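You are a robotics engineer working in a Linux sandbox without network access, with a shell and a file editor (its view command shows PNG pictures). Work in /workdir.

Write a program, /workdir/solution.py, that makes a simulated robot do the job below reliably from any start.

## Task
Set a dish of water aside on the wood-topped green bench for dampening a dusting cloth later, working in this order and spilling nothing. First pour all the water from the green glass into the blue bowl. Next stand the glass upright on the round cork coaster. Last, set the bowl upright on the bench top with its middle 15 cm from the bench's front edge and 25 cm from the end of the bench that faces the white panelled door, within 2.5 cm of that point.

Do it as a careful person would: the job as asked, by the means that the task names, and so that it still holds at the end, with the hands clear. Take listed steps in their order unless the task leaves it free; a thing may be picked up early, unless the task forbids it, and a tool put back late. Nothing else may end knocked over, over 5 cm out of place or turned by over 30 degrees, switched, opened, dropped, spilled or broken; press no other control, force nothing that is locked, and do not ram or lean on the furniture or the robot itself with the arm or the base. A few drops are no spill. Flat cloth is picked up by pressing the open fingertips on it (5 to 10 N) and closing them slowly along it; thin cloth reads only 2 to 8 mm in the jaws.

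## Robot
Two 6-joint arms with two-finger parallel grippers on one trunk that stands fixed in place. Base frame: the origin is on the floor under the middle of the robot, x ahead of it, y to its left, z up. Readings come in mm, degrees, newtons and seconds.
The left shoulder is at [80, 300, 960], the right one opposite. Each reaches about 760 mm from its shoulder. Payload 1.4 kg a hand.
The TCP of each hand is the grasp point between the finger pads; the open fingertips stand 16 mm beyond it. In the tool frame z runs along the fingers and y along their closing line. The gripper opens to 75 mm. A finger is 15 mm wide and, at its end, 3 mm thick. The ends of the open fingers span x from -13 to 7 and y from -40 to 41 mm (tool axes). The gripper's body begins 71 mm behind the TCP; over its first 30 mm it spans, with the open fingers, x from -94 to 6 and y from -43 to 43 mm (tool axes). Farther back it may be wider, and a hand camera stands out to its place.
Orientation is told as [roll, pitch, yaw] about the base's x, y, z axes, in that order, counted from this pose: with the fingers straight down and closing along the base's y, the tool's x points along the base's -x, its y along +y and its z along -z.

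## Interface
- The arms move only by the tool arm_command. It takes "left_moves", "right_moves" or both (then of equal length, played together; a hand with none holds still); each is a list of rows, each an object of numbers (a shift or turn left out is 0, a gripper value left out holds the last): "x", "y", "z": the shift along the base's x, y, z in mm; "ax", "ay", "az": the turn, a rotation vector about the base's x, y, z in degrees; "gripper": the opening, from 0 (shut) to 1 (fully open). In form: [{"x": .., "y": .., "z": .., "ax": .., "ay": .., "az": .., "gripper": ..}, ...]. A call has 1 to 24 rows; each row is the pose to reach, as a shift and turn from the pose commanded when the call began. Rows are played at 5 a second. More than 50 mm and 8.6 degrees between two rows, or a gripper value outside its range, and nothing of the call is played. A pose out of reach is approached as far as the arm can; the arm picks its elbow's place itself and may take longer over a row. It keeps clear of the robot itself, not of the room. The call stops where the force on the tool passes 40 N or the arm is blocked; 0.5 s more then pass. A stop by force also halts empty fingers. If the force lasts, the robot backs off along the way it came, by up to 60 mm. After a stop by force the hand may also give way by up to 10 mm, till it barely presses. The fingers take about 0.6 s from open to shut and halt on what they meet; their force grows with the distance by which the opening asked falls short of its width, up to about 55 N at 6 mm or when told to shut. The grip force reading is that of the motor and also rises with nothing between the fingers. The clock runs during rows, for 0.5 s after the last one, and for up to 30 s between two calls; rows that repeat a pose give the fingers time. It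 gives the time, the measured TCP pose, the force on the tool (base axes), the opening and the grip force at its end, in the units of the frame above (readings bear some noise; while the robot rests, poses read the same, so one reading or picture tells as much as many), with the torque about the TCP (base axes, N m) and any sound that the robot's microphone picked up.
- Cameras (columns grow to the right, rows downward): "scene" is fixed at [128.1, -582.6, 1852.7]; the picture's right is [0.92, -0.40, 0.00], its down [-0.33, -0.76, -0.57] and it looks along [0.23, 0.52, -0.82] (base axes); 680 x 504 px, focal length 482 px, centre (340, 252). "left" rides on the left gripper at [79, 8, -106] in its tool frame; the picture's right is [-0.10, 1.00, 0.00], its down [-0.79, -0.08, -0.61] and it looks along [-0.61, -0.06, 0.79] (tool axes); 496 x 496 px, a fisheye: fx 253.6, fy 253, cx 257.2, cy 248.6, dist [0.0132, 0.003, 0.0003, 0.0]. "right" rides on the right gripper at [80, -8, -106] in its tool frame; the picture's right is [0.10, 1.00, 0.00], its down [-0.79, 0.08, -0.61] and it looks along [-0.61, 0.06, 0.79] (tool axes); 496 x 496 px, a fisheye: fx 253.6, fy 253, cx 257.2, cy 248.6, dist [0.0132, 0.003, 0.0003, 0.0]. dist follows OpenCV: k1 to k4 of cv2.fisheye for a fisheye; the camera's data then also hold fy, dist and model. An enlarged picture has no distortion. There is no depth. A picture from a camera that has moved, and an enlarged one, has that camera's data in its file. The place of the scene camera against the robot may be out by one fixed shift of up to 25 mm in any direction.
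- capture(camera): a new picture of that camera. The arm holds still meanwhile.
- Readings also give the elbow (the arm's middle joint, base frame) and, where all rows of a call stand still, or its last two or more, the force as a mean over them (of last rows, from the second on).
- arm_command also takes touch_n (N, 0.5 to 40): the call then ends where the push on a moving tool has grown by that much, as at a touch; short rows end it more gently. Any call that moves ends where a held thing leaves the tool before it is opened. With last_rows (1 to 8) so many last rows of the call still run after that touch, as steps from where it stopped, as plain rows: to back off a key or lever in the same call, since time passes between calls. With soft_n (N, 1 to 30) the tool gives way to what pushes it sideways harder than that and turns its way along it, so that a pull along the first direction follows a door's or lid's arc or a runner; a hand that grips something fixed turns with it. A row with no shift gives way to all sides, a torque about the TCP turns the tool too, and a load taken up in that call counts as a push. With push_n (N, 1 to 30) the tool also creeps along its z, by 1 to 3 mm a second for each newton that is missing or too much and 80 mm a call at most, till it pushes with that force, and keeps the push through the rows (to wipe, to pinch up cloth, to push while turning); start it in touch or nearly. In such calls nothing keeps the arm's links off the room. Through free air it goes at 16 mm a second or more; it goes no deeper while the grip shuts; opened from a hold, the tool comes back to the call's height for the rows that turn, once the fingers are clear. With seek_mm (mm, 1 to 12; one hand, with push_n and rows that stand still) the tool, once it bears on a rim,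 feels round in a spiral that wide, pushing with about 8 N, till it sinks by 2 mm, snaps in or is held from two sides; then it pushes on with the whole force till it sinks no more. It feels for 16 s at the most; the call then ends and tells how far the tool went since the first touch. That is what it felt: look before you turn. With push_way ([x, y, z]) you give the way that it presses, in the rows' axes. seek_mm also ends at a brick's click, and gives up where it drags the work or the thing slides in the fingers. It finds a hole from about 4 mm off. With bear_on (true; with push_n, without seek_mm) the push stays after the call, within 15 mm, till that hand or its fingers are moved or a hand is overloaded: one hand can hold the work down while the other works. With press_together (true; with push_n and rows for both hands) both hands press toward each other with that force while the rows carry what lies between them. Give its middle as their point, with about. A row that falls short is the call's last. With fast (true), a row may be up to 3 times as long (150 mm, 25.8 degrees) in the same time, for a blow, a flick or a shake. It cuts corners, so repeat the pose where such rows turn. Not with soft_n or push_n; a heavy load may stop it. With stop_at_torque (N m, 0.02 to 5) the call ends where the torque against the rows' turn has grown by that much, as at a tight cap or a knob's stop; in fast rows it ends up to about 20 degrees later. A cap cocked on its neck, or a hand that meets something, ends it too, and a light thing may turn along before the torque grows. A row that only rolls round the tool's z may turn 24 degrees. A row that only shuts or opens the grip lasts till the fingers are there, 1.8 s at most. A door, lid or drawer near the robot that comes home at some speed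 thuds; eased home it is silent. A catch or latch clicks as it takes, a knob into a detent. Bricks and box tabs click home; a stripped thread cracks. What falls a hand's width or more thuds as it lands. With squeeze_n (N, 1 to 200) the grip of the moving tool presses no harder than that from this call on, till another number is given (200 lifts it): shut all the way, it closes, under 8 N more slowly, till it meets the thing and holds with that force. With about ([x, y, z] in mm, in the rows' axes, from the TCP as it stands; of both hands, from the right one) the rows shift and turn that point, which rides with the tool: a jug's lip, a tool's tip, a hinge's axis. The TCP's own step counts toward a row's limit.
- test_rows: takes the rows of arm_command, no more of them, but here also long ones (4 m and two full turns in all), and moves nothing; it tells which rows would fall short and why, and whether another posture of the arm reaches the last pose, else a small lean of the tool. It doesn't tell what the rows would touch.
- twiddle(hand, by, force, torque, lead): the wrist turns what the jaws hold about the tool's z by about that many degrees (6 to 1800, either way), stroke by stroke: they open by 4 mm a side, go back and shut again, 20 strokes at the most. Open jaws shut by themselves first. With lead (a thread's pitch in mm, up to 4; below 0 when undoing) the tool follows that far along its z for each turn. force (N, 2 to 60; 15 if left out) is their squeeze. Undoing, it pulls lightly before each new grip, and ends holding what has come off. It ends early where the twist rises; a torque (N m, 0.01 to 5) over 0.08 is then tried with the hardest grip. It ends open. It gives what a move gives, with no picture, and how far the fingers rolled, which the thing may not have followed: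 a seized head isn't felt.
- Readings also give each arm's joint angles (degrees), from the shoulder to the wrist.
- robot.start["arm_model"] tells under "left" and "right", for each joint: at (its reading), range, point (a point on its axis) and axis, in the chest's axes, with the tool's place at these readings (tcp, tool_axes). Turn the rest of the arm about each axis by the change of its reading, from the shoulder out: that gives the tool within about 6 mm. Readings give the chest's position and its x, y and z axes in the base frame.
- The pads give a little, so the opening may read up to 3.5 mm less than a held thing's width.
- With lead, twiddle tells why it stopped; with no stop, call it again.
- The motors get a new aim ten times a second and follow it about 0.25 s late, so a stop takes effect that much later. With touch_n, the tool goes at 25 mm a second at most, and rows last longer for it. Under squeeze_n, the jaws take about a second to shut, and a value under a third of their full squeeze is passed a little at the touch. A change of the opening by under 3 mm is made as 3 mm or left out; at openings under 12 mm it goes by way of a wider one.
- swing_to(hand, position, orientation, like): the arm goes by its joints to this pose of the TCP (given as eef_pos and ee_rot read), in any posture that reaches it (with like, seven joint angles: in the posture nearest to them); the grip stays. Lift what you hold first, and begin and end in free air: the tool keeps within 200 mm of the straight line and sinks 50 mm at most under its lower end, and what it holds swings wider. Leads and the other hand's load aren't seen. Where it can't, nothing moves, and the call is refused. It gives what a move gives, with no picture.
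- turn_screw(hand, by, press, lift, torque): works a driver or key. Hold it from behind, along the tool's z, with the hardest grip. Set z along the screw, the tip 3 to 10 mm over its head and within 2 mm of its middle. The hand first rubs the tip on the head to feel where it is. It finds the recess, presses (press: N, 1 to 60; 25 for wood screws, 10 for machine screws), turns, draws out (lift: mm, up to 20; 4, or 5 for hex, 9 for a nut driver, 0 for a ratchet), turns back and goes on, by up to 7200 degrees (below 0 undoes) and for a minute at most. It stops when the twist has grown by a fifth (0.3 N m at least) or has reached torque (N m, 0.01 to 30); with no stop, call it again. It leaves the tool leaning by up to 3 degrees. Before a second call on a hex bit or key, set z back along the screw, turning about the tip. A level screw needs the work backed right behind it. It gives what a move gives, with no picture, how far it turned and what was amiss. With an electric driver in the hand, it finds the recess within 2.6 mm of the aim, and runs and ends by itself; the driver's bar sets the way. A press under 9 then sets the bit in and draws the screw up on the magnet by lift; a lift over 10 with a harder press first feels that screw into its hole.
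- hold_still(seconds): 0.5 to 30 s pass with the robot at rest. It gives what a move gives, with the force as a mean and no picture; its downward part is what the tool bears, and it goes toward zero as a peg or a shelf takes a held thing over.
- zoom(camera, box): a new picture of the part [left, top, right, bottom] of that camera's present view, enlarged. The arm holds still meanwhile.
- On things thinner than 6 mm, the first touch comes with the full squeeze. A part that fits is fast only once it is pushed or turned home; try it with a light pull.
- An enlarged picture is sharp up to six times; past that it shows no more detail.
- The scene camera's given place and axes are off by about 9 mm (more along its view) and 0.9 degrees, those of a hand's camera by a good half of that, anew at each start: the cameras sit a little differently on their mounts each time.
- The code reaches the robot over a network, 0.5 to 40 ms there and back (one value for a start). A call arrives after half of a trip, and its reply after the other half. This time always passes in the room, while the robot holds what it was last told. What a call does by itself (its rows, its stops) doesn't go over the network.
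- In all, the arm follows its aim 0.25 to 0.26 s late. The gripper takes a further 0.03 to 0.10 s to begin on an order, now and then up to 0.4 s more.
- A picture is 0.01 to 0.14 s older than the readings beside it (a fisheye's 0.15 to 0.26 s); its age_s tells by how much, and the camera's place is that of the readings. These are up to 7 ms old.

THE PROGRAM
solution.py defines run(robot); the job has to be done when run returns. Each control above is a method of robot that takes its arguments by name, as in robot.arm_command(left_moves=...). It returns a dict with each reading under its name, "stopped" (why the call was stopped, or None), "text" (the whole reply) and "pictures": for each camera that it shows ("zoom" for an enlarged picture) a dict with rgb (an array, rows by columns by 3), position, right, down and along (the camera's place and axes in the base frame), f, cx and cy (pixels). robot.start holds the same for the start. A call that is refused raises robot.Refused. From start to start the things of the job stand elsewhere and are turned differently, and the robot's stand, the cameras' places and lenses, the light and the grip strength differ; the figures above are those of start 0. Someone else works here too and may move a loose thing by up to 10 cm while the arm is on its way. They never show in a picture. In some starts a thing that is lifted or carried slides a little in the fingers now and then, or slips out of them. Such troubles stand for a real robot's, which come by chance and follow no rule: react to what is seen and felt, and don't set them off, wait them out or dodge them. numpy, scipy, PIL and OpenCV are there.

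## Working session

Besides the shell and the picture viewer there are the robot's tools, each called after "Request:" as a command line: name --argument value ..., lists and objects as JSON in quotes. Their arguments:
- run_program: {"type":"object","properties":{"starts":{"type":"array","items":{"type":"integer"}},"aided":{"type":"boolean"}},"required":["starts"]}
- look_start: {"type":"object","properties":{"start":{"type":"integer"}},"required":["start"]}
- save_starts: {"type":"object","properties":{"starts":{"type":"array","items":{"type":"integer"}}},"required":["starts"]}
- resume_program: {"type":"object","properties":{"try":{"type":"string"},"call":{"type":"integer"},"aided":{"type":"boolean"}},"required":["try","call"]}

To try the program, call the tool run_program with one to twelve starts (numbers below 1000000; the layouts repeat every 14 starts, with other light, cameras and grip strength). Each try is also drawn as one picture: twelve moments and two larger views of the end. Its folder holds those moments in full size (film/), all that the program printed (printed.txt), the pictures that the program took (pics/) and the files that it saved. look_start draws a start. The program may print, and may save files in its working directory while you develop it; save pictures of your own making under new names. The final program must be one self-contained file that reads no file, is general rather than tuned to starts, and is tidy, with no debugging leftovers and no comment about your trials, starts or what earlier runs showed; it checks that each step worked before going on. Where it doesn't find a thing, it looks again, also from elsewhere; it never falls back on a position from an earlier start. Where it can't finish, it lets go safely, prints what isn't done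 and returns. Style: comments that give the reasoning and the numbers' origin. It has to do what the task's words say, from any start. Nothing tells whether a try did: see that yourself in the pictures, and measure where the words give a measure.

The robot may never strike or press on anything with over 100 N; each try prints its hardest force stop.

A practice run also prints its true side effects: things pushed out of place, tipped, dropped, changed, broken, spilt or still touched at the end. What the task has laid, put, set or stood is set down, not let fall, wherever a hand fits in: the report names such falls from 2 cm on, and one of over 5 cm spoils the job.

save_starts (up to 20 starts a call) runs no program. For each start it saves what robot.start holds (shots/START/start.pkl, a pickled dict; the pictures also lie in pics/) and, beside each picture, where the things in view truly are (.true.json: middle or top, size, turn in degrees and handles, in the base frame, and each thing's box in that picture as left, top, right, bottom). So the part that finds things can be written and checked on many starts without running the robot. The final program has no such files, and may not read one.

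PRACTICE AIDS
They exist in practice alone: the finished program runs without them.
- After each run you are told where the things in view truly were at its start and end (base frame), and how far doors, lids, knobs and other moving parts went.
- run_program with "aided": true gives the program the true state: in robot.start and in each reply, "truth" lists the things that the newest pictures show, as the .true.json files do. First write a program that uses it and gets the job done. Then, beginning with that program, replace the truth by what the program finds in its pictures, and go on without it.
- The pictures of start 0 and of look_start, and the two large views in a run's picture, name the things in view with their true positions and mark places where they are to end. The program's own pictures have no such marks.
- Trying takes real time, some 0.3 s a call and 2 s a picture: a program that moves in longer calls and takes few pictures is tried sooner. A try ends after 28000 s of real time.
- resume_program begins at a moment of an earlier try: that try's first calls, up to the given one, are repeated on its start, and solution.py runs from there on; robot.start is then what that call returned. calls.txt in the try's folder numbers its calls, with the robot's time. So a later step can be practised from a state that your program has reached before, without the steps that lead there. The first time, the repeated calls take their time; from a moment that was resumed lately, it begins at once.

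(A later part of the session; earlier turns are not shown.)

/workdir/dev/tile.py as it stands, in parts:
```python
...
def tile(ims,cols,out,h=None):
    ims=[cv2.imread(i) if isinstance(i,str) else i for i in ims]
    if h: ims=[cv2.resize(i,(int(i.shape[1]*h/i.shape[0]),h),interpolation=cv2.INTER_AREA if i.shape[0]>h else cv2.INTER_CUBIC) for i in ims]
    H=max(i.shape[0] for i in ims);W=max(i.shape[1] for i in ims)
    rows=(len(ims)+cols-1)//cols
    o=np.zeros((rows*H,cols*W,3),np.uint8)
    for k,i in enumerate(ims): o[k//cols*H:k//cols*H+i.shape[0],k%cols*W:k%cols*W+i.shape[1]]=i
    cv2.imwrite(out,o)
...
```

```bash
cd /workdir; ls -la . src dev runs; cat src/a_head.py; cat src/b_arm.py
```

```text
.:
total 52
drwxr-xr-x  9 agent agent  4096 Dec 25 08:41 .
drwxr-xr-x 22 root  root   4096 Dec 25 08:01 ..
drwxr-xr-x  2 agent agent  4096 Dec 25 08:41 dev
drwxr-xr-x  2 agent agent  4096 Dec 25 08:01 pics
drwxr-xr-x 18 agent agent  4096 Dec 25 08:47 runs
drwxr-xr-x 22 agent agent  4096 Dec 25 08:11 shots
-rw-r--r--  1 agent agent 13742 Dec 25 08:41 solution.py
drwxr-xr-x  2 agent agent  4096 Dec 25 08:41 src
drwxr-xr-x  3 agent agent  4096 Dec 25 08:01 start0
drwxr-xr-x  2 agent agent  4096 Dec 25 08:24 tmp

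dev:
total 68
drwxr-xr-x 2 agent agent 4096 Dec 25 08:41 .
drwxr-xr-x 9 agent agent 4096 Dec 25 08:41 ..
-rw-r--r-- 1 agent agent 3377 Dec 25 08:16 base.py
-rw-r--r-- 1 agent agent 6981 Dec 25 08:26 cal1.py
-rw-r--r-- 1 agent agent 1178 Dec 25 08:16 e1.py
-rw-r--r-- 1 agent agent 1130 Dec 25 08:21 e2.py
-rw-r--r-- 1 agent agent 3921 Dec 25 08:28 e3.py
-rw-r--r-- 1 agent agent 1037 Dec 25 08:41 e4.py
-rw-r--r-- 1 agent agent 2585 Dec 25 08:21 kin.py
-rw-r--r-- 1 agent agent  412 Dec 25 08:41 logger.py
-rw-r--r-- 1 agent agent  789 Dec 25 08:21 t1.py
-rw-r--r-- 1 agent agent 1078 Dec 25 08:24 t2.py
-rw-r--r-- 1 agent agent 1381 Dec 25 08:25 t3.py
-rw-r--r-- 1 agent agent  776 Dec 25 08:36 t4.py
-rw-r--r-- 1 agent agent  919 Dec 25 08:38 t5.py
-rw-r--r-- 1 agent agent  603 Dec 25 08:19 tile.py

runs:
total 72
drwxr-xr-x 18 agent agent 4096 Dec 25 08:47 .
drwxr-xr-x  9 agent agent 4096 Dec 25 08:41 ..
drwxr-xr-x  3 agent agent 4096 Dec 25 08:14 002_start4
drwxr-xr-x  4 agent agent 4096 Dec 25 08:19 003_start0
drwxr-xr-x  4 agent agent 4096 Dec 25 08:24 004_start0
drwxr-xr-x  4 agent agent 4096 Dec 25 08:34 005_start0
drwxr-xr-x  4 agent agent 4096 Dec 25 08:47 006_start1
drwxr-xr-x  4 agent agent 4096 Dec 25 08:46 006_start10
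drwxr-xr-x  4 agent agent 4096 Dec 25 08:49 006_start12
drwxr-xr-x  4 agent agent 4096 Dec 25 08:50 006_start13
drwxr-xr-x  4 agent agent 4096 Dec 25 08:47 006_start2
drwxr-xr-x  4 agent agent 4096 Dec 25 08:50 006_start3
drwxr-xr-x  4 agent agent 4096 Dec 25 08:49 006_start4
drwxr-xr-x  4 agent agent 4096 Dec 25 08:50 006_start5
drwxr-xr-x  4 agent agent 4096 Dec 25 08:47 006_start6
drwxr-xr-x  4 agent agent 4096 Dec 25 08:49 006_start7
drwxr-xr-x  4 agent agent 4096 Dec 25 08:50 006_start8
drwxr-xr-x  4 agent agent 4096 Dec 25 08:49 006_start9

src:
total 24
drwxr-xr-x 2 agent agent 4096 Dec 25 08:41 .
drwxr-xr-x 9 agent agent 4096 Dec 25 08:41 ..
-rw-r--r-- 1 agent agent 2387 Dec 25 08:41 a_head.py
-rw-r--r-- 1 agent agent 9906 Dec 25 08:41 b_arm.py
"""Pour the green glass into the blue bowl, stand the glass on the coaster, set the bowl aside.

The left hand takes the glass from the side and the right hand takes the bowl by its rim.
Things are found by fitting their known outlines to the pictures of all three cameras at
once, and are looked for afresh before every step, since someone may have moved them.
Units: mm, degrees, newtons, in the base frame unless "tool frame" is said.
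"""
import math

import cv2
import numpy as np
from scipy.spatial.transform import Rotation

UP = np.array([0.0, 0.0, 1.0])


class GiveUp(Exception):
    """A step cannot be done safely."""


class Interrupted(Exception):
    """A move ended early: the hand met something or lost what it held."""


# ---------------------------------------------------------------- geometry

def norm(v):
    return np.linalg.norm(v, axis=-1)


def unit(v):
    v = np.asarray(v, float)
    return v / norm(v)[..., None]


def turn(vector):
    """Matrices of rotation vectors."""
    vector = np.radians(np.asarray(vector, float))
    return Rotation.from_rotvec(vector.reshape(-1, 3)).as_matrix().reshape(vector.shape + (3,))


def turn_of(matrix):
    return np.degrees(Rotation.from_matrix(matrix).as_rotvec())


def about(axis, angle):
    """Matrices of turns about the x, y or z axis (0, 1, 2)."""
    angle = np.radians(angle)
    i, j = (axis + 1) % 3, (axis + 2) % 3
    matrix = np.zeros(np.shape(angle) + (3, 3))
    matrix[..., axis, axis] = 1
    matrix[..., i, i] = matrix[..., j, j] = np.cos(angle)
    matrix[..., j, i] = np.sin(angle)
    matrix[..., i, j] = -matrix[..., j, i]
    return matrix


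def apply(matrix, vector):
    return (matrix @ np.asarray(vector, float)[..., None])[..., 0]


def heading(azimuth):
    """Level unit vectors."""
    return about(2, azimuth)[..., 0]


def azimuth_of(vector):
    return np.degrees(np.arctan2(vector[..., 1], vector[..., 0]))


def angle_between(a, b):
    return np.degrees(np.arccos(np.clip(np.sum(unit(a) * unit(b), -1), -1, 1)))


def circle(count):
    return heading(np.arange(count) * 360 / count)


FINGERS_DOWN = np.diag([-1.0, 1.0, -1.0])  # the tool's axes at roll = pitch = yaw = 0


def tool_axes(yaw, dip):
    """Fingers toward the azimuth yaw, dip degrees below level, closing level, camera underneath."""
    return about(2, yaw) @ about(1, np.asarray(dip) - 90) @ FINGERS_DOWN


# ---------------------------------------------------------------- the arms

# Link sizes and joint ranges of robot.start["arm_model"]. The joints are counted here as base
# yaw, shoulder, elbow, wrist pitch, wrist swing and roll, with the same signs for both arms.
UPPER_ARM = 264.0
FOREARM = np.array([245.0, 0.0, 60.0])
WRIST_LINK = 74.0
WRIST_TO_TCP = np.array([44.0, 0.0, 166.3])
JOINT_LOW = np.array([-140.0, -88.0, 14.0, -88.0, -88.0, -118.0])  # elbow 14 = stretched straight
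JOINT_HIGH = np.array([140.0, 118.0, 175.0, 88.0, 88.0, 118.0])

# How far the joints trail their command: N m per radian under a load, and degrees by friction
# (about two thirds of the lag read in free moves, so that making up for it never overshoots).
STIFFNESS = np.array([80.0, 80.0, 80.0, 13.5, 11.0, 11.0])
FRICTION = np.array([0.2, 0.35, 0.55, 0.45, 0.3, 0.3])

ROW_MM, ROW_DEGREES, CALL_ROWS = 45.0, 8.0, 24  # just inside the limits of arm_command
JAW_MM = 75.0


class Posture:
    """Forward kinematics of one arm (side +1 left, -1 right) for any number of joint sets."""

    def __init__(self, side, q):
        yaw, lean, bend, pitch, swing, roll = np.moveaxis(np.asarray(q, float), -1, 0)
        self.plane = about(2, yaw)
        self.shoulder = np.array([60.0, 300.0 * side, 960.0]) + 20 * self.plane[..., 0]
        self.elbow = self.shoulder + UPPER_ARM * (self.plane @ about(1, lean))[..., 2]
        self.wrist = self.elbow + self.plane @ about(1, lean + bend - 90) @ FOREARM
        self.link = self.plane @ about(1, lean + bend + pitch - 90)
        self.knuckle = self.wrist + WRIST_LINK * self.link[..., 0]
        self.axes = self.link @ about(2, swing) @ tool_axes(0, 0) @ about(2, roll)
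        self.tcp = self.knuckle + self.axes @ WRIST_TO_TCP

    def joints(self):
        """A point on each joint's axis, and that axis."""
        across = self.plane[..., 1]
        points = (self.shoulder - 20 * self.plane[..., 0], self.shoulder, self.elbow, self.wrist,
                  self.knuckle, self.knuckle)
        axes = (self.plane[..., 2], across, across, across, self.link[..., 2], self.axes[..., 2])
        return np.stack(points, -2), np.stack(axes, -2)


def joints_for(side, tcp, axes):
    """Inverse kinematics, elbow up; NaN where a pose is too far away."""
    knuckle = tcp - axes @ WRIST_TO_TCP - np.array([60.0, 300.0 * side, 960.0])
    yaw = azimuth_of(knuckle)
    fingers = apply(about(2, -yaw), axes[..., 2])
    swing = np.degrees(np.arcsin(np.clip(fingers[..., 1], -1, 1)))
    dip = np.arctan2(-fingers[..., 2], fingers[..., 0])
    out = norm(knuckle[..., :2]) - WRIST_LINK * np.cos(dip) - 20
    up = knuckle[..., 2] + WRIST_LINK * np.sin(dip)
    span, fore = np.hypot(out, up), norm(FOREARM)
    with np.errstate(invalid="ignore"):
        lift = np.arccos((UPPER_ARM ** 2 + span ** 2 - fore ** 2) / (2 * UPPER_ARM * span))
        inner = np.arccos((UPPER_ARM ** 2 + fore ** 2 - span ** 2) / (2 * UPPER_ARM * fore))
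    lean = 90 - np.degrees(np.arctan2(up, out) + lift)
    bend = 180 + np.degrees(math.atan2(FOREARM[2], FOREARM[0]) - inner)
    unrolled = tool_axes(yaw, np.degrees(dip))[..., 0]
    roll = np.degrees(np.arctan2(-np.sum(unrolled * axes[..., 1], -1), np.sum(unrolled * axes[..., 0], -1)))
    return np.stack(np.broadcast_arrays(yaw, lean, bend, np.degrees(dip) - lean - bend + 90, swing, roll), -1)


def joint_room(q):
    """Degrees to the nearest end of a joint's range; negative for a pose that cannot be taken."""
    return np.nan_to_num(np.minimum(q - JOINT_LOW, JOINT_HIGH - q).min(-1), nan=-99)


def resample(side, path, step_mm, step_degrees):
    """A joint path cut into rows of even pace that start and end gently."""
    path = np.asarray(path, float)
    knots = np.arange(len(path))
    fine = np.linspace(0, knots[-1], 20 * knots[-1] + 1)
    dense = np.stack([np.interp(fine, knots, column) for column in path.T], -1)
    pose = Posture(side, dense)
    shift = norm(np.diff(pose.tcp, axis=0)) / step_mm
    twist = norm(turn_of(pose.axes[1:] @ pose.axes[:-1].transpose(0, 2, 1))) / step_degrees
    done = np.r_[0, np.cumsum(np.maximum(shift, twist) + 1e-9)]
    count = int(math.ceil(done[-1])) + 2
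    pace = np.minimum(np.minimum(np.arange(1, count + 1), np.arange(count, 0, -1)), 3)
    marks = np.cumsum(pace) / pace.sum() * done[-1]
    return np.stack([np.interp(marks, done, column) for column in dense.T], -1)


class Link:
    """The robot, and its newest readings."""

    def __init__(self, robot):
        self.robot = robot
        self.readings = robot.start

    def call(self, name, **arguments):
        reply = getattr(self.robot, name)(**arguments)
        if "left_eef_pos" in reply:
            self.readings = reply
        return reply


class Arm:
    """Moves one arm so that its readings, not just its commands, follow a path of joint angles."""

    def __init__(self, link, name):
        self.link, self.name = link, name
        self.side = 1 if name == "left" else -1
        self.commanded = self.pose
        self.weight = 0.0  # of what the hand carries ...
        self.weight_at = np.zeros(3)  # ... and where it acts, tool frame
        self.trim = np.zeros(6)  # joint lag that the sag model leaves unexplained

    @property
    def pose(self):
        readings = self.link.readings
        axes = Rotation.from_euler("xyz", readings[self.name + "_ee_rot"], degrees=True).as_matrix()
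        return np.array(readings[self.name + "_eef_pos"], float), axes @ FINGERS_DOWN

    @property
    def q(self):
        angles = np.array(self.link.readings[self.name + "_joint angles"], float)
        mirror = self.side
        return np.array([-mirror * angles[0], angles[1], angles[3], angles[4],
                         mirror * (angles[5] - 90), -mirror * angles[6]])

    @property
    def width(self):
        return self.link.readings[self.name + "_gripper_width"]

    def sag(self, q):
        """Degrees by which each joint gives way per newton carried."""
        pose = Posture(self.side, q)
        points, axes = pose.joints()
        lever = ((pose.tcp + pose.axes @ self.weight_at)[..., None, :] - points) / 1000
        return np.degrees(np.sum(axes * np.cross(lever, -UP), -1) / STIFFNESS)

    def _command(self, targets, **options):
        """Play commanded joint sets as rows, splitting any step that is too long for one row."""
        poses = [self.commanded]
        for q in np.clip(targets, JOINT_LOW + 0.5, JOINT_HIGH - 0.5):
            pose = Posture(self.side, q)
            tcp, axes = poses[-1]
            shift, twist = pose.tcp - tcp, turn_of(pose.axes @ axes.T)
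            parts = int(max(norm(shift) / ROW_MM, norm(twist) / ROW_DEGREES)) + 1
            poses += [(tcp + shift * k / parts, turn(twist * k / parts) @ axes) for k in range(1, parts + 1)]
        for chunk in np.array_split(np.arange(1, len(poses)), math.ceil((len(poses) - 1) / CALL_ROWS)):
            tcp, axes = self.commanded
            rows = [dict(zip(("x", "y", "z", "ax", "ay", "az"),
                             np.r_[poses[k][0] - tcp, turn_of(poses[k][1] @ axes.T)].tolist())) for k in chunk]
            reply = self.link.call("arm_command", **{self.name + "_moves": rows}, **options)
            if reply["stopped"]:
                # The command stays on the rows' line, as far along as the tool got.
                here, facing = self.pose
                self.commanded = min(poses[chunk[0] - 1:chunk[-1] + 1], key=lambda pose: norm(
                    pose[0] - here) + 3 * norm(turn_of(pose[1] @ facing.T)))
                raise Interrupted(reply["stopped"])
            self.commanded = poses[chunk[-1]]

    def play(self, rows, weight=None, **options):
        """Follow joint sets, one a row, with the weight borne changing evenly to the one given."""
        rows = np.asarray(rows, float)
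        weights = np.linspace(self.weight, self.weight if weight is None else weight, len(rows) + 1)[1:]
        self.weight = weights[-1]
        aims = rows - weights[:, None] * self.sag(rows) - self.trim
        # Lead each joint by its friction while it moves, and take the lead off at the end, or
        # the joint would creep on.
        lead, leads = np.zeros(6), []
        for step in np.diff(np.vstack([self.q, rows]), axis=0):
            lead = np.clip(lead + 4 * step, -FRICTION, FRICTION)
            leads.append(lead)
        self._command(np.vstack([aims + leads, aims[-1] + lead, aims[-1]]), **options)

    def miss(self, q):
        """How far the tool is from the pose of q; a degree counts as 2 mm, as at the hand's camera."""
        pose, (tcp, axes) = Posture(self.side, q), self.pose
        return max(norm(pose.tcp - tcp), 2 * norm(turn_of(pose.axes @ axes.T)))

    def settle(self, q, within):
        for _ in range(3):
            if self.miss(q) <= within:
                return
            self.learn(q)
            self.play([q])

    def learn(self, q):
        """Take the lag behind q into account: first as a wrong weight, the rest joint by joint."""
        lag = np.clip(self.q - q, -4, 4)
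        if self.weight:
            sag = self.sag(q)
            extra = float(sag @ lag / (sag @ sag))
            self.weight = max(self.weight + extra, 0.1)
            lag = lag - extra * sag
        self.trim = np.clip(self.trim + 0.8 * lag, -2.5, 2.5)

    def move(self, path, step_mm=30, step_degrees=6, within=None):
        """Go along a joint path from where the arm is."""
        path = np.vstack([self.q, np.reshape(path, (-1, 6))])
        if not self.weight and np.abs(path[-1] - path[0]).max() > 20:
            self.trim = np.zeros(6)
        self.play(resample(self.side, path, step_mm, step_degrees))
        if within:
            self.settle(path[-1], within)

    def grip(self, width, **options):
        self.link.call("arm_command", **{self.name + "_moves": [{"gripper": width / JAW_MM}] * 2}, **options)
```

```bash
cd /workdir; cat dev/base.py; cat dev/cal1.py; cat dev/e4.py; cat dev/logger.py; cat dev/tile.py
```

```text
import math, pickle, time
import cv2
import numpy as np
from scipy.spatial.transform import Rotation as Rot
np.set_printoptions(precision=1,suppress=True,linewidth=200)
R0=np.diag([-1.,1,-1])
UP=np.array([0,0,1.])
def unit(v):
    v=np.asarray(v,float); return v/np.linalg.norm(v)
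def rot(v): return Rot.from_rotvec(np.radians(np.asarray(v,float))).as_matrix()
def rotvec(R): return np.degrees(Rot.from_matrix(R).as_rotvec())
def tool(yaw,pitch,roll=0):
    "pitch below the horizontal"
    return rot([0,0,yaw])@rot([0,pitch-90,0])@R0@rot([0,0,roll])
def pose_of(r,h):
    return np.array(r[h+'_eef_pos'],float),Rot.from_euler('xyz',r[h+'_ee_rot'],degrees=True).as_matrix()@R0
def project(c,P):
    P=np.asarray(P,float); d=P-c['position']
    x,y,z=d@c['right'],d@c['down'],d@c['along']
    if c.get('model')=='fisheye':
        r=np.hypot(x,y)+1e-12; th=np.arctan2(r,z); k=c['dist']
        td=th*(1+k[0]*th**2+k[1]*th**4+k[2]*th**6)
        return np.stack([c['cx']+c['f']*td*x/r,c['cy']+c['fy']*td*y/r],-1)
    return np.stack([c['cx']+c['f']*x/z,c['cy']+c['f']*y/z],-1)
def rays(c,uv):
    uv=np.asarray(uv,float)
    x=(uv[...,0]-c['cx'])/c['f']; y=(uv[...,1]-c['cy'])/c.get('fy',c['f'])
    if c.get('model')=='fisheye':
        td=np.hypot(x,y)+1e-12; th=td.copy(); k=c['dist']
        for _ in range(6): th=td/(1+k[0]*th**2+k[1]*th**4+k[2]*th**6)
        v=np.stack([np.sin(th)*x/td,np.sin(th)*y/td,np.cos(th)],-1)
    else:
        v=np.stack([x,y,np.ones_like(x)],-1); v/=np.linalg.norm(v,axis=-1,keepdims=True)
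    return v@np.array([c['right'],c['down'],c['along']])
class X:
    def __init__(s,robot):
        s.robot=robot; s.r=robot.start; s.log=[('start',{},robot.start)]
    def call(s,name,**kw):
        r=getattr(s.robot,name)(**kw); s.log.append((name,kw,r))
        if 'left_eef_pos' in r: s.r=r
        return r
    def save(s): pickle.dump(s.log,open('log.pkl','wb'))
    def go(s,h,p,R,step=30,turn=6,grip=None,hold=0,say=True,**kw):
        p0,Ra=pose_of(s.r,h); p=np.asarray(p,float)
        d=p-p0; w=rotvec(R@Ra.T)
        n=max(1,int(math.ceil(max(np.linalg.norm(d)/step,np.linalg.norm(w)/turn))))
        k=0
        while k<n:
            m=min(24-hold,n-k); rows=[]
            for i in list(range(1,m+1))+[m]*(hold if k+m==n else 0):
                row=dict(zip(('x','y','z','ax','ay','az'),map(float,np.r_[d*i/n,w*i/n])))
                if grip is not None: row['gripper']=grip
                rows.append(row)
            r=s.call('arm_command',**{h+'_moves':rows},**kw); k+=m
            if r['stopped']: print('STOP',r['stopped']); break
        p1,R1=pose_of(s.r,h)
        if say: print(h,'t',r['time_s'],'to',p,'err',p1-p,rotvec(R1@R.T),'F',r[h+'_force'],'q',r[h+'_joint angles'],'w',r[h+'_gripper_width'],list(r.get('pictures',{})))
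        return r
    def zoom_at(s,P,half):
        c=s.robot.start['pictures']['scene'] if 'scene' in s.robot.start.get('pictures',{}) else s.scene
        u,v=project(c,P); k=half*c['f']/np.linalg.norm(np.array(P)-c['position'])
        return s.call('zoom',camera='scene',box=[int(max(0,u-k)),int(max(0,v-k)),int(min(680,u+k)),int(min(504,v+k))])
    def truth(s,name,r=None):
        for n,kw,r in s.log[::-1]:
            t=r.get('truth')
            if t:
                t=t['things'] if isinstance(t,dict) else t
                for x in t:
                    if x['name']==name: return x
exec(open('base.py').read());exec(open('kin.py').read())
from scipy.optimize import least_squares
from tile import tile
import json,sys
def samp(im,uv):
    return cv2.remap(im,uv[...,0].astype(np.float32),uv[...,1].astype(np.float32),cv2.INTER_LINEAR,borderMode=cv2.BORDER_CONSTANT,borderValue=(np.nan,)*4)
class V:
    def __init__(s,pic):
        s.pic=pic; s.o=np.array(pic['position']); A=np.array([pic['right'],pic['down'],pic['along']]); s.A=Rot.from_matrix(A).as_matrix()
        s.o0,s.A0=s.o.copy(),s.A.copy()
        s.lens=dict(pic,position=np.zeros(3),right=np.eye(3)[0],down=np.eye(3)[1],along=np.eye(3)[2])
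        s.rgb=cv2.GaussianBlur(pic['rgb'].astype(np.float32),(0,0),0.7)+4
        s.g=np.log(s.rgb[...,1]/s.rgb[...,0]); s.f=pic['f']
    def px(s,d): return project(s.lens,d@s.A.T)
def outline(v,c,prof,n=60):
    t=np.linspace(0,2*np.pi,72,endpoint=False); ring=np.c_[np.cos(t),np.sin(t),0*t]
    P=np.concatenate([c+r*ring+[0,0,z] for r,z in prof])-v.o
    w=unit(P.mean(0)); a=unit(np.cross(w,UP)); b=np.cross(w,a)
    q=np.c_[P@a,P@b]/(P@w)[:,None]
    H=q[cv2.convexHull((q*1000).astype(np.float32),returnPoints=False)[:,0]]
    E=np.roll(H,-1,0)-H; L=np.linalg.norm(E,axis=1); S=np.r_[0,np.cumsum(L)]
    s=(np.arange(n)+.5)/n*S[-1]; k=np.searchsorted(S,s)-1
    p=H[k]+E[k]*((s-S[k])/L[k])[:,None]
    d=w+p[:,:1]*a+p[:,1:]*b; d/=np.linalg.norm(d,axis=1)[:,None]
    N=np.cross(E[k][:,:1]*a+E[k][:,1:]*b,d); N/=np.linalg.norm(N,axis=1)[:,None]
    N*=-np.sign(N@w)[:,None]
    return d,N
def edges(v,d,N,span,sign=1,lum=False):
    t=np.arange(-span-4,span+4.1,.5)/v.f
    uv=v.px(d[:,None]*np.cos(t)[:,None]+N[:,None]*np.sin(t)[:,None])
    C=samp(v.rgb,uv); g=np.log(C[...,1]/C[...,0])*sign
    if lum: g=np.log(C[...,1])
    step=g[:,:-8]-g[:,8:]
    if lum: step=np.abs(step)
    step=np.nan_to_num(step[:,4:-4],nan=-1); k=step.argmax(1); i=np.arange(len(d)); good=step[i,k]>0.1; k=k+8
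    ci=C[i,k-6];co=C[i,k+6]; W=C[i[:,None],k[:,None]+np.arange(-6,7)]
    fr=np.clip(((W-co[:,None])*(ci-co)[:,None]).sum(2)/((ci-co)**2).sum(1)[:,None],0,1)
    tt=t[k]+(fr.sum(1)-6.5)*.5/v.f; good&=np.isfinite(tt)
    if v.pic.get('model'): good&=np.hypot(*(uv[i,k]-[257,248]).T)<285
    tt=tt[good][:,None]
    return (d[good]*np.cos(tt)+N[good]*np.sin(tt))@v.A.T,(N[good]*np.cos(tt)-d[good]*np.sin(tt))@v.A.T
def res_solid(o,A,c,prof,n):
    n=n@A; prof=np.array(prof)
    h=(n@(c-o))[:,None]+n[:,2:]*prof[:,1]+np.hypot(n[:,0],n[:,1])[:,None]*prof[:,0]
    return h.max(1)/np.linalg.norm(c-o)
def lines(o,B):
    fx,ey,bx,th=B
    return {'front':(np.array([fx,ey,900-th*(o[0]<fx)]),np.array([0,1.,0]),1000),'end':(np.array([fx,ey,900-th*(o[1]<ey)]),np.array([1.,0,0]),560),'back':(np.array([bx,ey,900]),np.array([0,1.,0]),900)}
def line_samples(v,p,u,L,centre):
    d=p+np.linspace(15,L,50)[:,None]*u-v.o; d/=np.linalg.norm(d,axis=1)[:,None]
    N=unit(np.cross(u,d[0])); N*=-np.sign(N@(centre-v.o)); k=d@v.A[2]>0.3
    return d[k],np.tile(N,(k.sum(),1))
def shapes(s):
    return {'water glass':[(s[0],0),(s[1],130)],'stoneware bowl':[(s[2],63),(s[3],52),(s[4],42),(s[5],32),(s[6],22),(s[7],12),(28,0)],'cork coaster':[(s[8],0),(s[8],6)],'empty can':[(33,6),(33,104),(27,122)]}
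S0=np.array([27,33.5,64.5,62.5,59,54,47,38,47.7, -7,-10,293,30])
def observe(v,T,s,span):
    v.obs={}
    bt=T['utility bench top']['top']; B=(bt[0]-280+s[9],bt[1]-850+s[10],bt[0]+s[11],s[12])
    for n,prof in shapes(s).items():
        if n not in T: continue
        c=np.r_[T[n]['centre'][:2],900]
        if unit(c-v.o)@v.A[2]<0.35: continue
        if n=='cork coaster' and span>5: continue
        v.obs[n]=edges(v,*outline(v,c,prof),span,lum=n=='cork coaster')
    for n,(p,u,L) in lines(v.o,B).items():
        d,N=line_samples(v,p,u,L,np.array(bt))
        if len(d): v.obs[n]=edges(v,d,N,span,-1)
def resid(v,T,s,x,split=False):
    o=v.o0+x[:3]; A=v.A0@rot(x[3:]).T; out={}
    bt=T['utility bench top']['top']; B=(bt[0]-280+s[9],bt[1]-850+s[10],bt[0]+s[11],s[12]); Ls=lines(o,B); sh=shapes(s)
    for n,(d,N) in v.obs.items():
        if n in sh: out[n]=res_solid(o,A,np.r_[T[n]['centre'][:2],900],sh[n],N)*min(v.f,600)
        else:
            p,u,L=Ls[n]; out[n]=d@A@unit(np.cross(u,p-o))*min(v.f,600)
    return out if split else np.concatenate(list(out.values()))
def setx(v,x): v.x=x; v.o=v.o0+x[:3]; v.A=v.A0@rot(x[3:]).T
def solve(v,T,s,x0=None):
    setx(v,np.zeros(6) if x0 is None else x0)
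    for span in (30,20,10,5,3):
        observe(v,T,s,span)
        setx(v,least_squares(lambda x:np.r_[resid(v,T,s,x),x[:3]/(5 if span>10 else 20)],v.x,loss='cauchy',f_scale=span/5,x_scale=[5,5,5,1,1,1]).x)
def draw(v,T,s):
    im=v.pic['rgb'][...,::-1].copy(); k=2; im=cv2.resize(im,None,fx=k,fy=k)
    R=resid(v,T,s,v.x,True)
    for n,(d,N) in v.obs.items():
        for u,r in zip(project(v.lens,d),R[n]): cv2.circle(im,tuple(((u+.5)*k-.5).round().astype(int)),2,(0,255,0) if abs(r)<1 else (0,0,255),-1)
    return im
def truth_of(i):
    T={}
    for j in (i%14,i%14+14):
      for c in ('scene','left','right'):
        try:
          for t in json.load(open(f'../shots/{j}/pics/000_{c}.true.json'))['things']: T[t['name']]=t
        except FileNotFoundError: pass
    T.setdefault('utility bench top',{'top':[667,430,900]})
    return T
if __name__=='__main__':
    log=pickle.load(open('../runs/004_start0/log.pkl','rb'))
    vs=[]
    for n,kw,r in log:
        if 'left_eef_pos' in r: last=r
        if n=='capture' and kw['camera']!='scene':
            v=V(r['pictures'][kw['camera']]); v.T=truth_of(0); v.tool=pose_of(last,kw['camera']); vs.append(v)
    vs=vs[1:]
    for i in range(20):
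        v=V(pickle.load(open(f'../shots/{i}/start.pkl','rb'))['pictures']['scene']); v.T=truth_of(i); v.tool=None; vs.append(v)
    s=S0.copy()
    for it in range(3):
        for v in vs: solve(v,v.T,s,getattr(v,'x',None))
        from scipy.sparse import lil_matrix
        def f(z): return np.concatenate([resid(v,v.T,z[:13],z[13+6*i:19+6*i]) for i,v in enumerate(vs)]+[(z[:13]-S0)/10])
        z=np.r_[s,np.concatenate([v.x for v in vs])]
        for k in range(8):
            r=f(z); J=np.zeros((len(r),len(z)))
            for j in range(13): e=z.copy();e[j]+=.01;J[:,j]=(f(e)-r)/.01
            ends=np.cumsum([0]+[len(resid(v,v.T,s,v.x)) for v in vs])
            for j in range(6):
                e=z.copy();e[13+j::6]+=.001;D=(f(e)-r)/.001
                for i in range(len(vs)): J[ends[i]:ends[i+1],13+6*i+j]=D[ends[i]:ends[i+1]]
            w=1/(1+(r/.6)**2); z=z-np.linalg.solve(J.T@(J*w[:,None])+1e-4*np.eye(len(z)),J.T@(w*r))
        s=z[:13]; print(s)
        for i,v in enumerate(vs): setx(v,z[13+6*i:19+6*i])
    for v in vs:
        r=resid(v,v.T,s,v.x)
        if v.tool: print('hand',v.tool[1].T@v.x[:3],v.tool[1].T@v.x[3:],'world',v.x,np.median(abs(r)).round(2))
        else: print('scene',v.x,np.median(abs(r)).round(2),(abs(r)<1).mean().round(2))
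    tile([draw(v,v.T,s) for v in (vs[1],vs[5],vs[7],vs[10])],2,'../tmp/a.png',h=750)
np.set_printoptions(precision=1,suppress=True,linewidth=200)
def cam_q(side,cam,yaw,dip,roll=0):
    R=tool_axes(yaw,dip)@about(2,roll); return joints_for(side,np.array(cam)-R@[79,8*side,-106],R)
VIEWS={1:[((215,290,1215),-22,50,0),((225,400,1215),10,48,0),((250,120,1190),-10,40,0),((270,250,1130),-25,18,0),((330,150,1230),-35,25,50),((330,180,1230),15,25,-40)],
      -1:[((215,-300,1215),8,50,0),((260,-130,1190),-5,42,0),((270,-330,1150),35,25,0),((330,-300,1220),25,35,-30)]}
def run(robot):
    link=Link(robot); arms=[Arm(link,'left'),Arm(link,'right')]
    for a in arms:
        home=np.array([a.q[0],4.9,87.4,87.5,0,a.q[5]])
        a.move([home,cam_q(a.side,*VIEWS[a.side][0])])
    link.call('capture',camera='scene')
    for a in arms:
        for v in VIEWS[a.side]+VIEWS[a.side][:1]:
            q=cam_q(a.side,*v); a.move(q); e=a.pose[0]-Posture(a.side,q).tcp; d=a.q-q
            print(a.name,e,d,end=' -> '); a.settle(q,1.5); print(a.pose[0]-Posture(a.side,q).tcp,a.q-q)
            link.call('capture',camera=a.name)
import pickle
class Logged:
    def __init__(s,robot):
        s._r=robot; s.start=robot.start; s.Refused=robot.Refused; s.log=[('start',{},robot.start)]
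    def __getattr__(s,name):
        def f(**kw):
            r=getattr(s._r,name)(**kw); s.log.append((name,kw,r)); return r
        return f
_run=run
def run(robot):
    L=Logged(robot)
    try: _run(L)
    finally: pickle.dump(L.log,open('log.pkl','wb'))
import sys,cv2,numpy as np
def tile(ims,cols,out,h=None):
    ims=[cv2.imread(i) if isinstance(i,str) else i for i in ims]
    if h: ims=[cv2.resize(i,(int(i.shape[1]*h/i.shape[0]),h),interpolation=cv2.INTER_AREA if i.shape[0]>h else cv2.INTER_CUBIC) for i in ims]
    H=max(i.shape[0] for i in ims);W=max(i.shape[1] for i in ims)
    rows=(len(ims)+cols-1)//cols
    o=np.zeros((rows*H,cols*W,3),np.uint8)
    for k,i in enumerate(ims): o[k//cols*H:k//cols*H+i.shape[0],k%cols*W:k%cols*W+i.shape[1]]=i
    cv2.imwrite(out,o)
if __name__=='__main__':
    tile(sys.argv[3:],int(sys.argv[2]),sys.argv[1])
```

```bash
cd /workdir/dev; ls ../runs/006_start1 ../runs/006_start1/pics | head -50; python -c "
import pickle,numpy as np,cv2
from tile import tile
log=pickle.load(open('../runs/006_start1/log.pkl','rb'))
ims=[]
for n,kw,r in log:
    if n=='capture':
        p=r['pictures'][kw['camera']]; ims.append(p['rgb'][...,::-1].copy())
tile(ims[:12],4,'../tmp/a.png',h=400)
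print({k:v for k,v in p.items() if k!='rgb'})
"
```

```text
../runs/006_start1:
calls.txt
film
film.png
log.pkl
pics
printed.txt
solution.py

../runs/006_start1/pics:
000_left.json
000_left.png
000_right.json
000_right.png
000_scene.json
000_scene.png
004_scene.json
004_scene.png
010_left.json
010_left.png
015_left.json
015_left.png
017_left.json
017_left.png
021_left.json
021_left.png
025_left.json
025_left.png
029_left.json
029_left.png
031_left.json
031_left.png
034_right.json
034_right.png
038_right.json
038_right.png
041_right.json
041_right.png
043_right.json
043_right.png
047_right.json
047_right.png
{'position': array([ 214. , -300.4, 1215. ]), 'right': array([-0.2091,  0.9761, -0.0586]), 'down': array([0.1999, 0.1013, 0.9746]), 'along': array([ 0.9573,  0.1921, -0.2163]), 'f': 253.6, 'cx': 257.2, 'cy': 248.6, 'fy': 253.0, 'dist': array([0.0132, 0.003 , 0.0003, 0.    ]), 'model': 'fisheye', 'age_s': 0.187}
```

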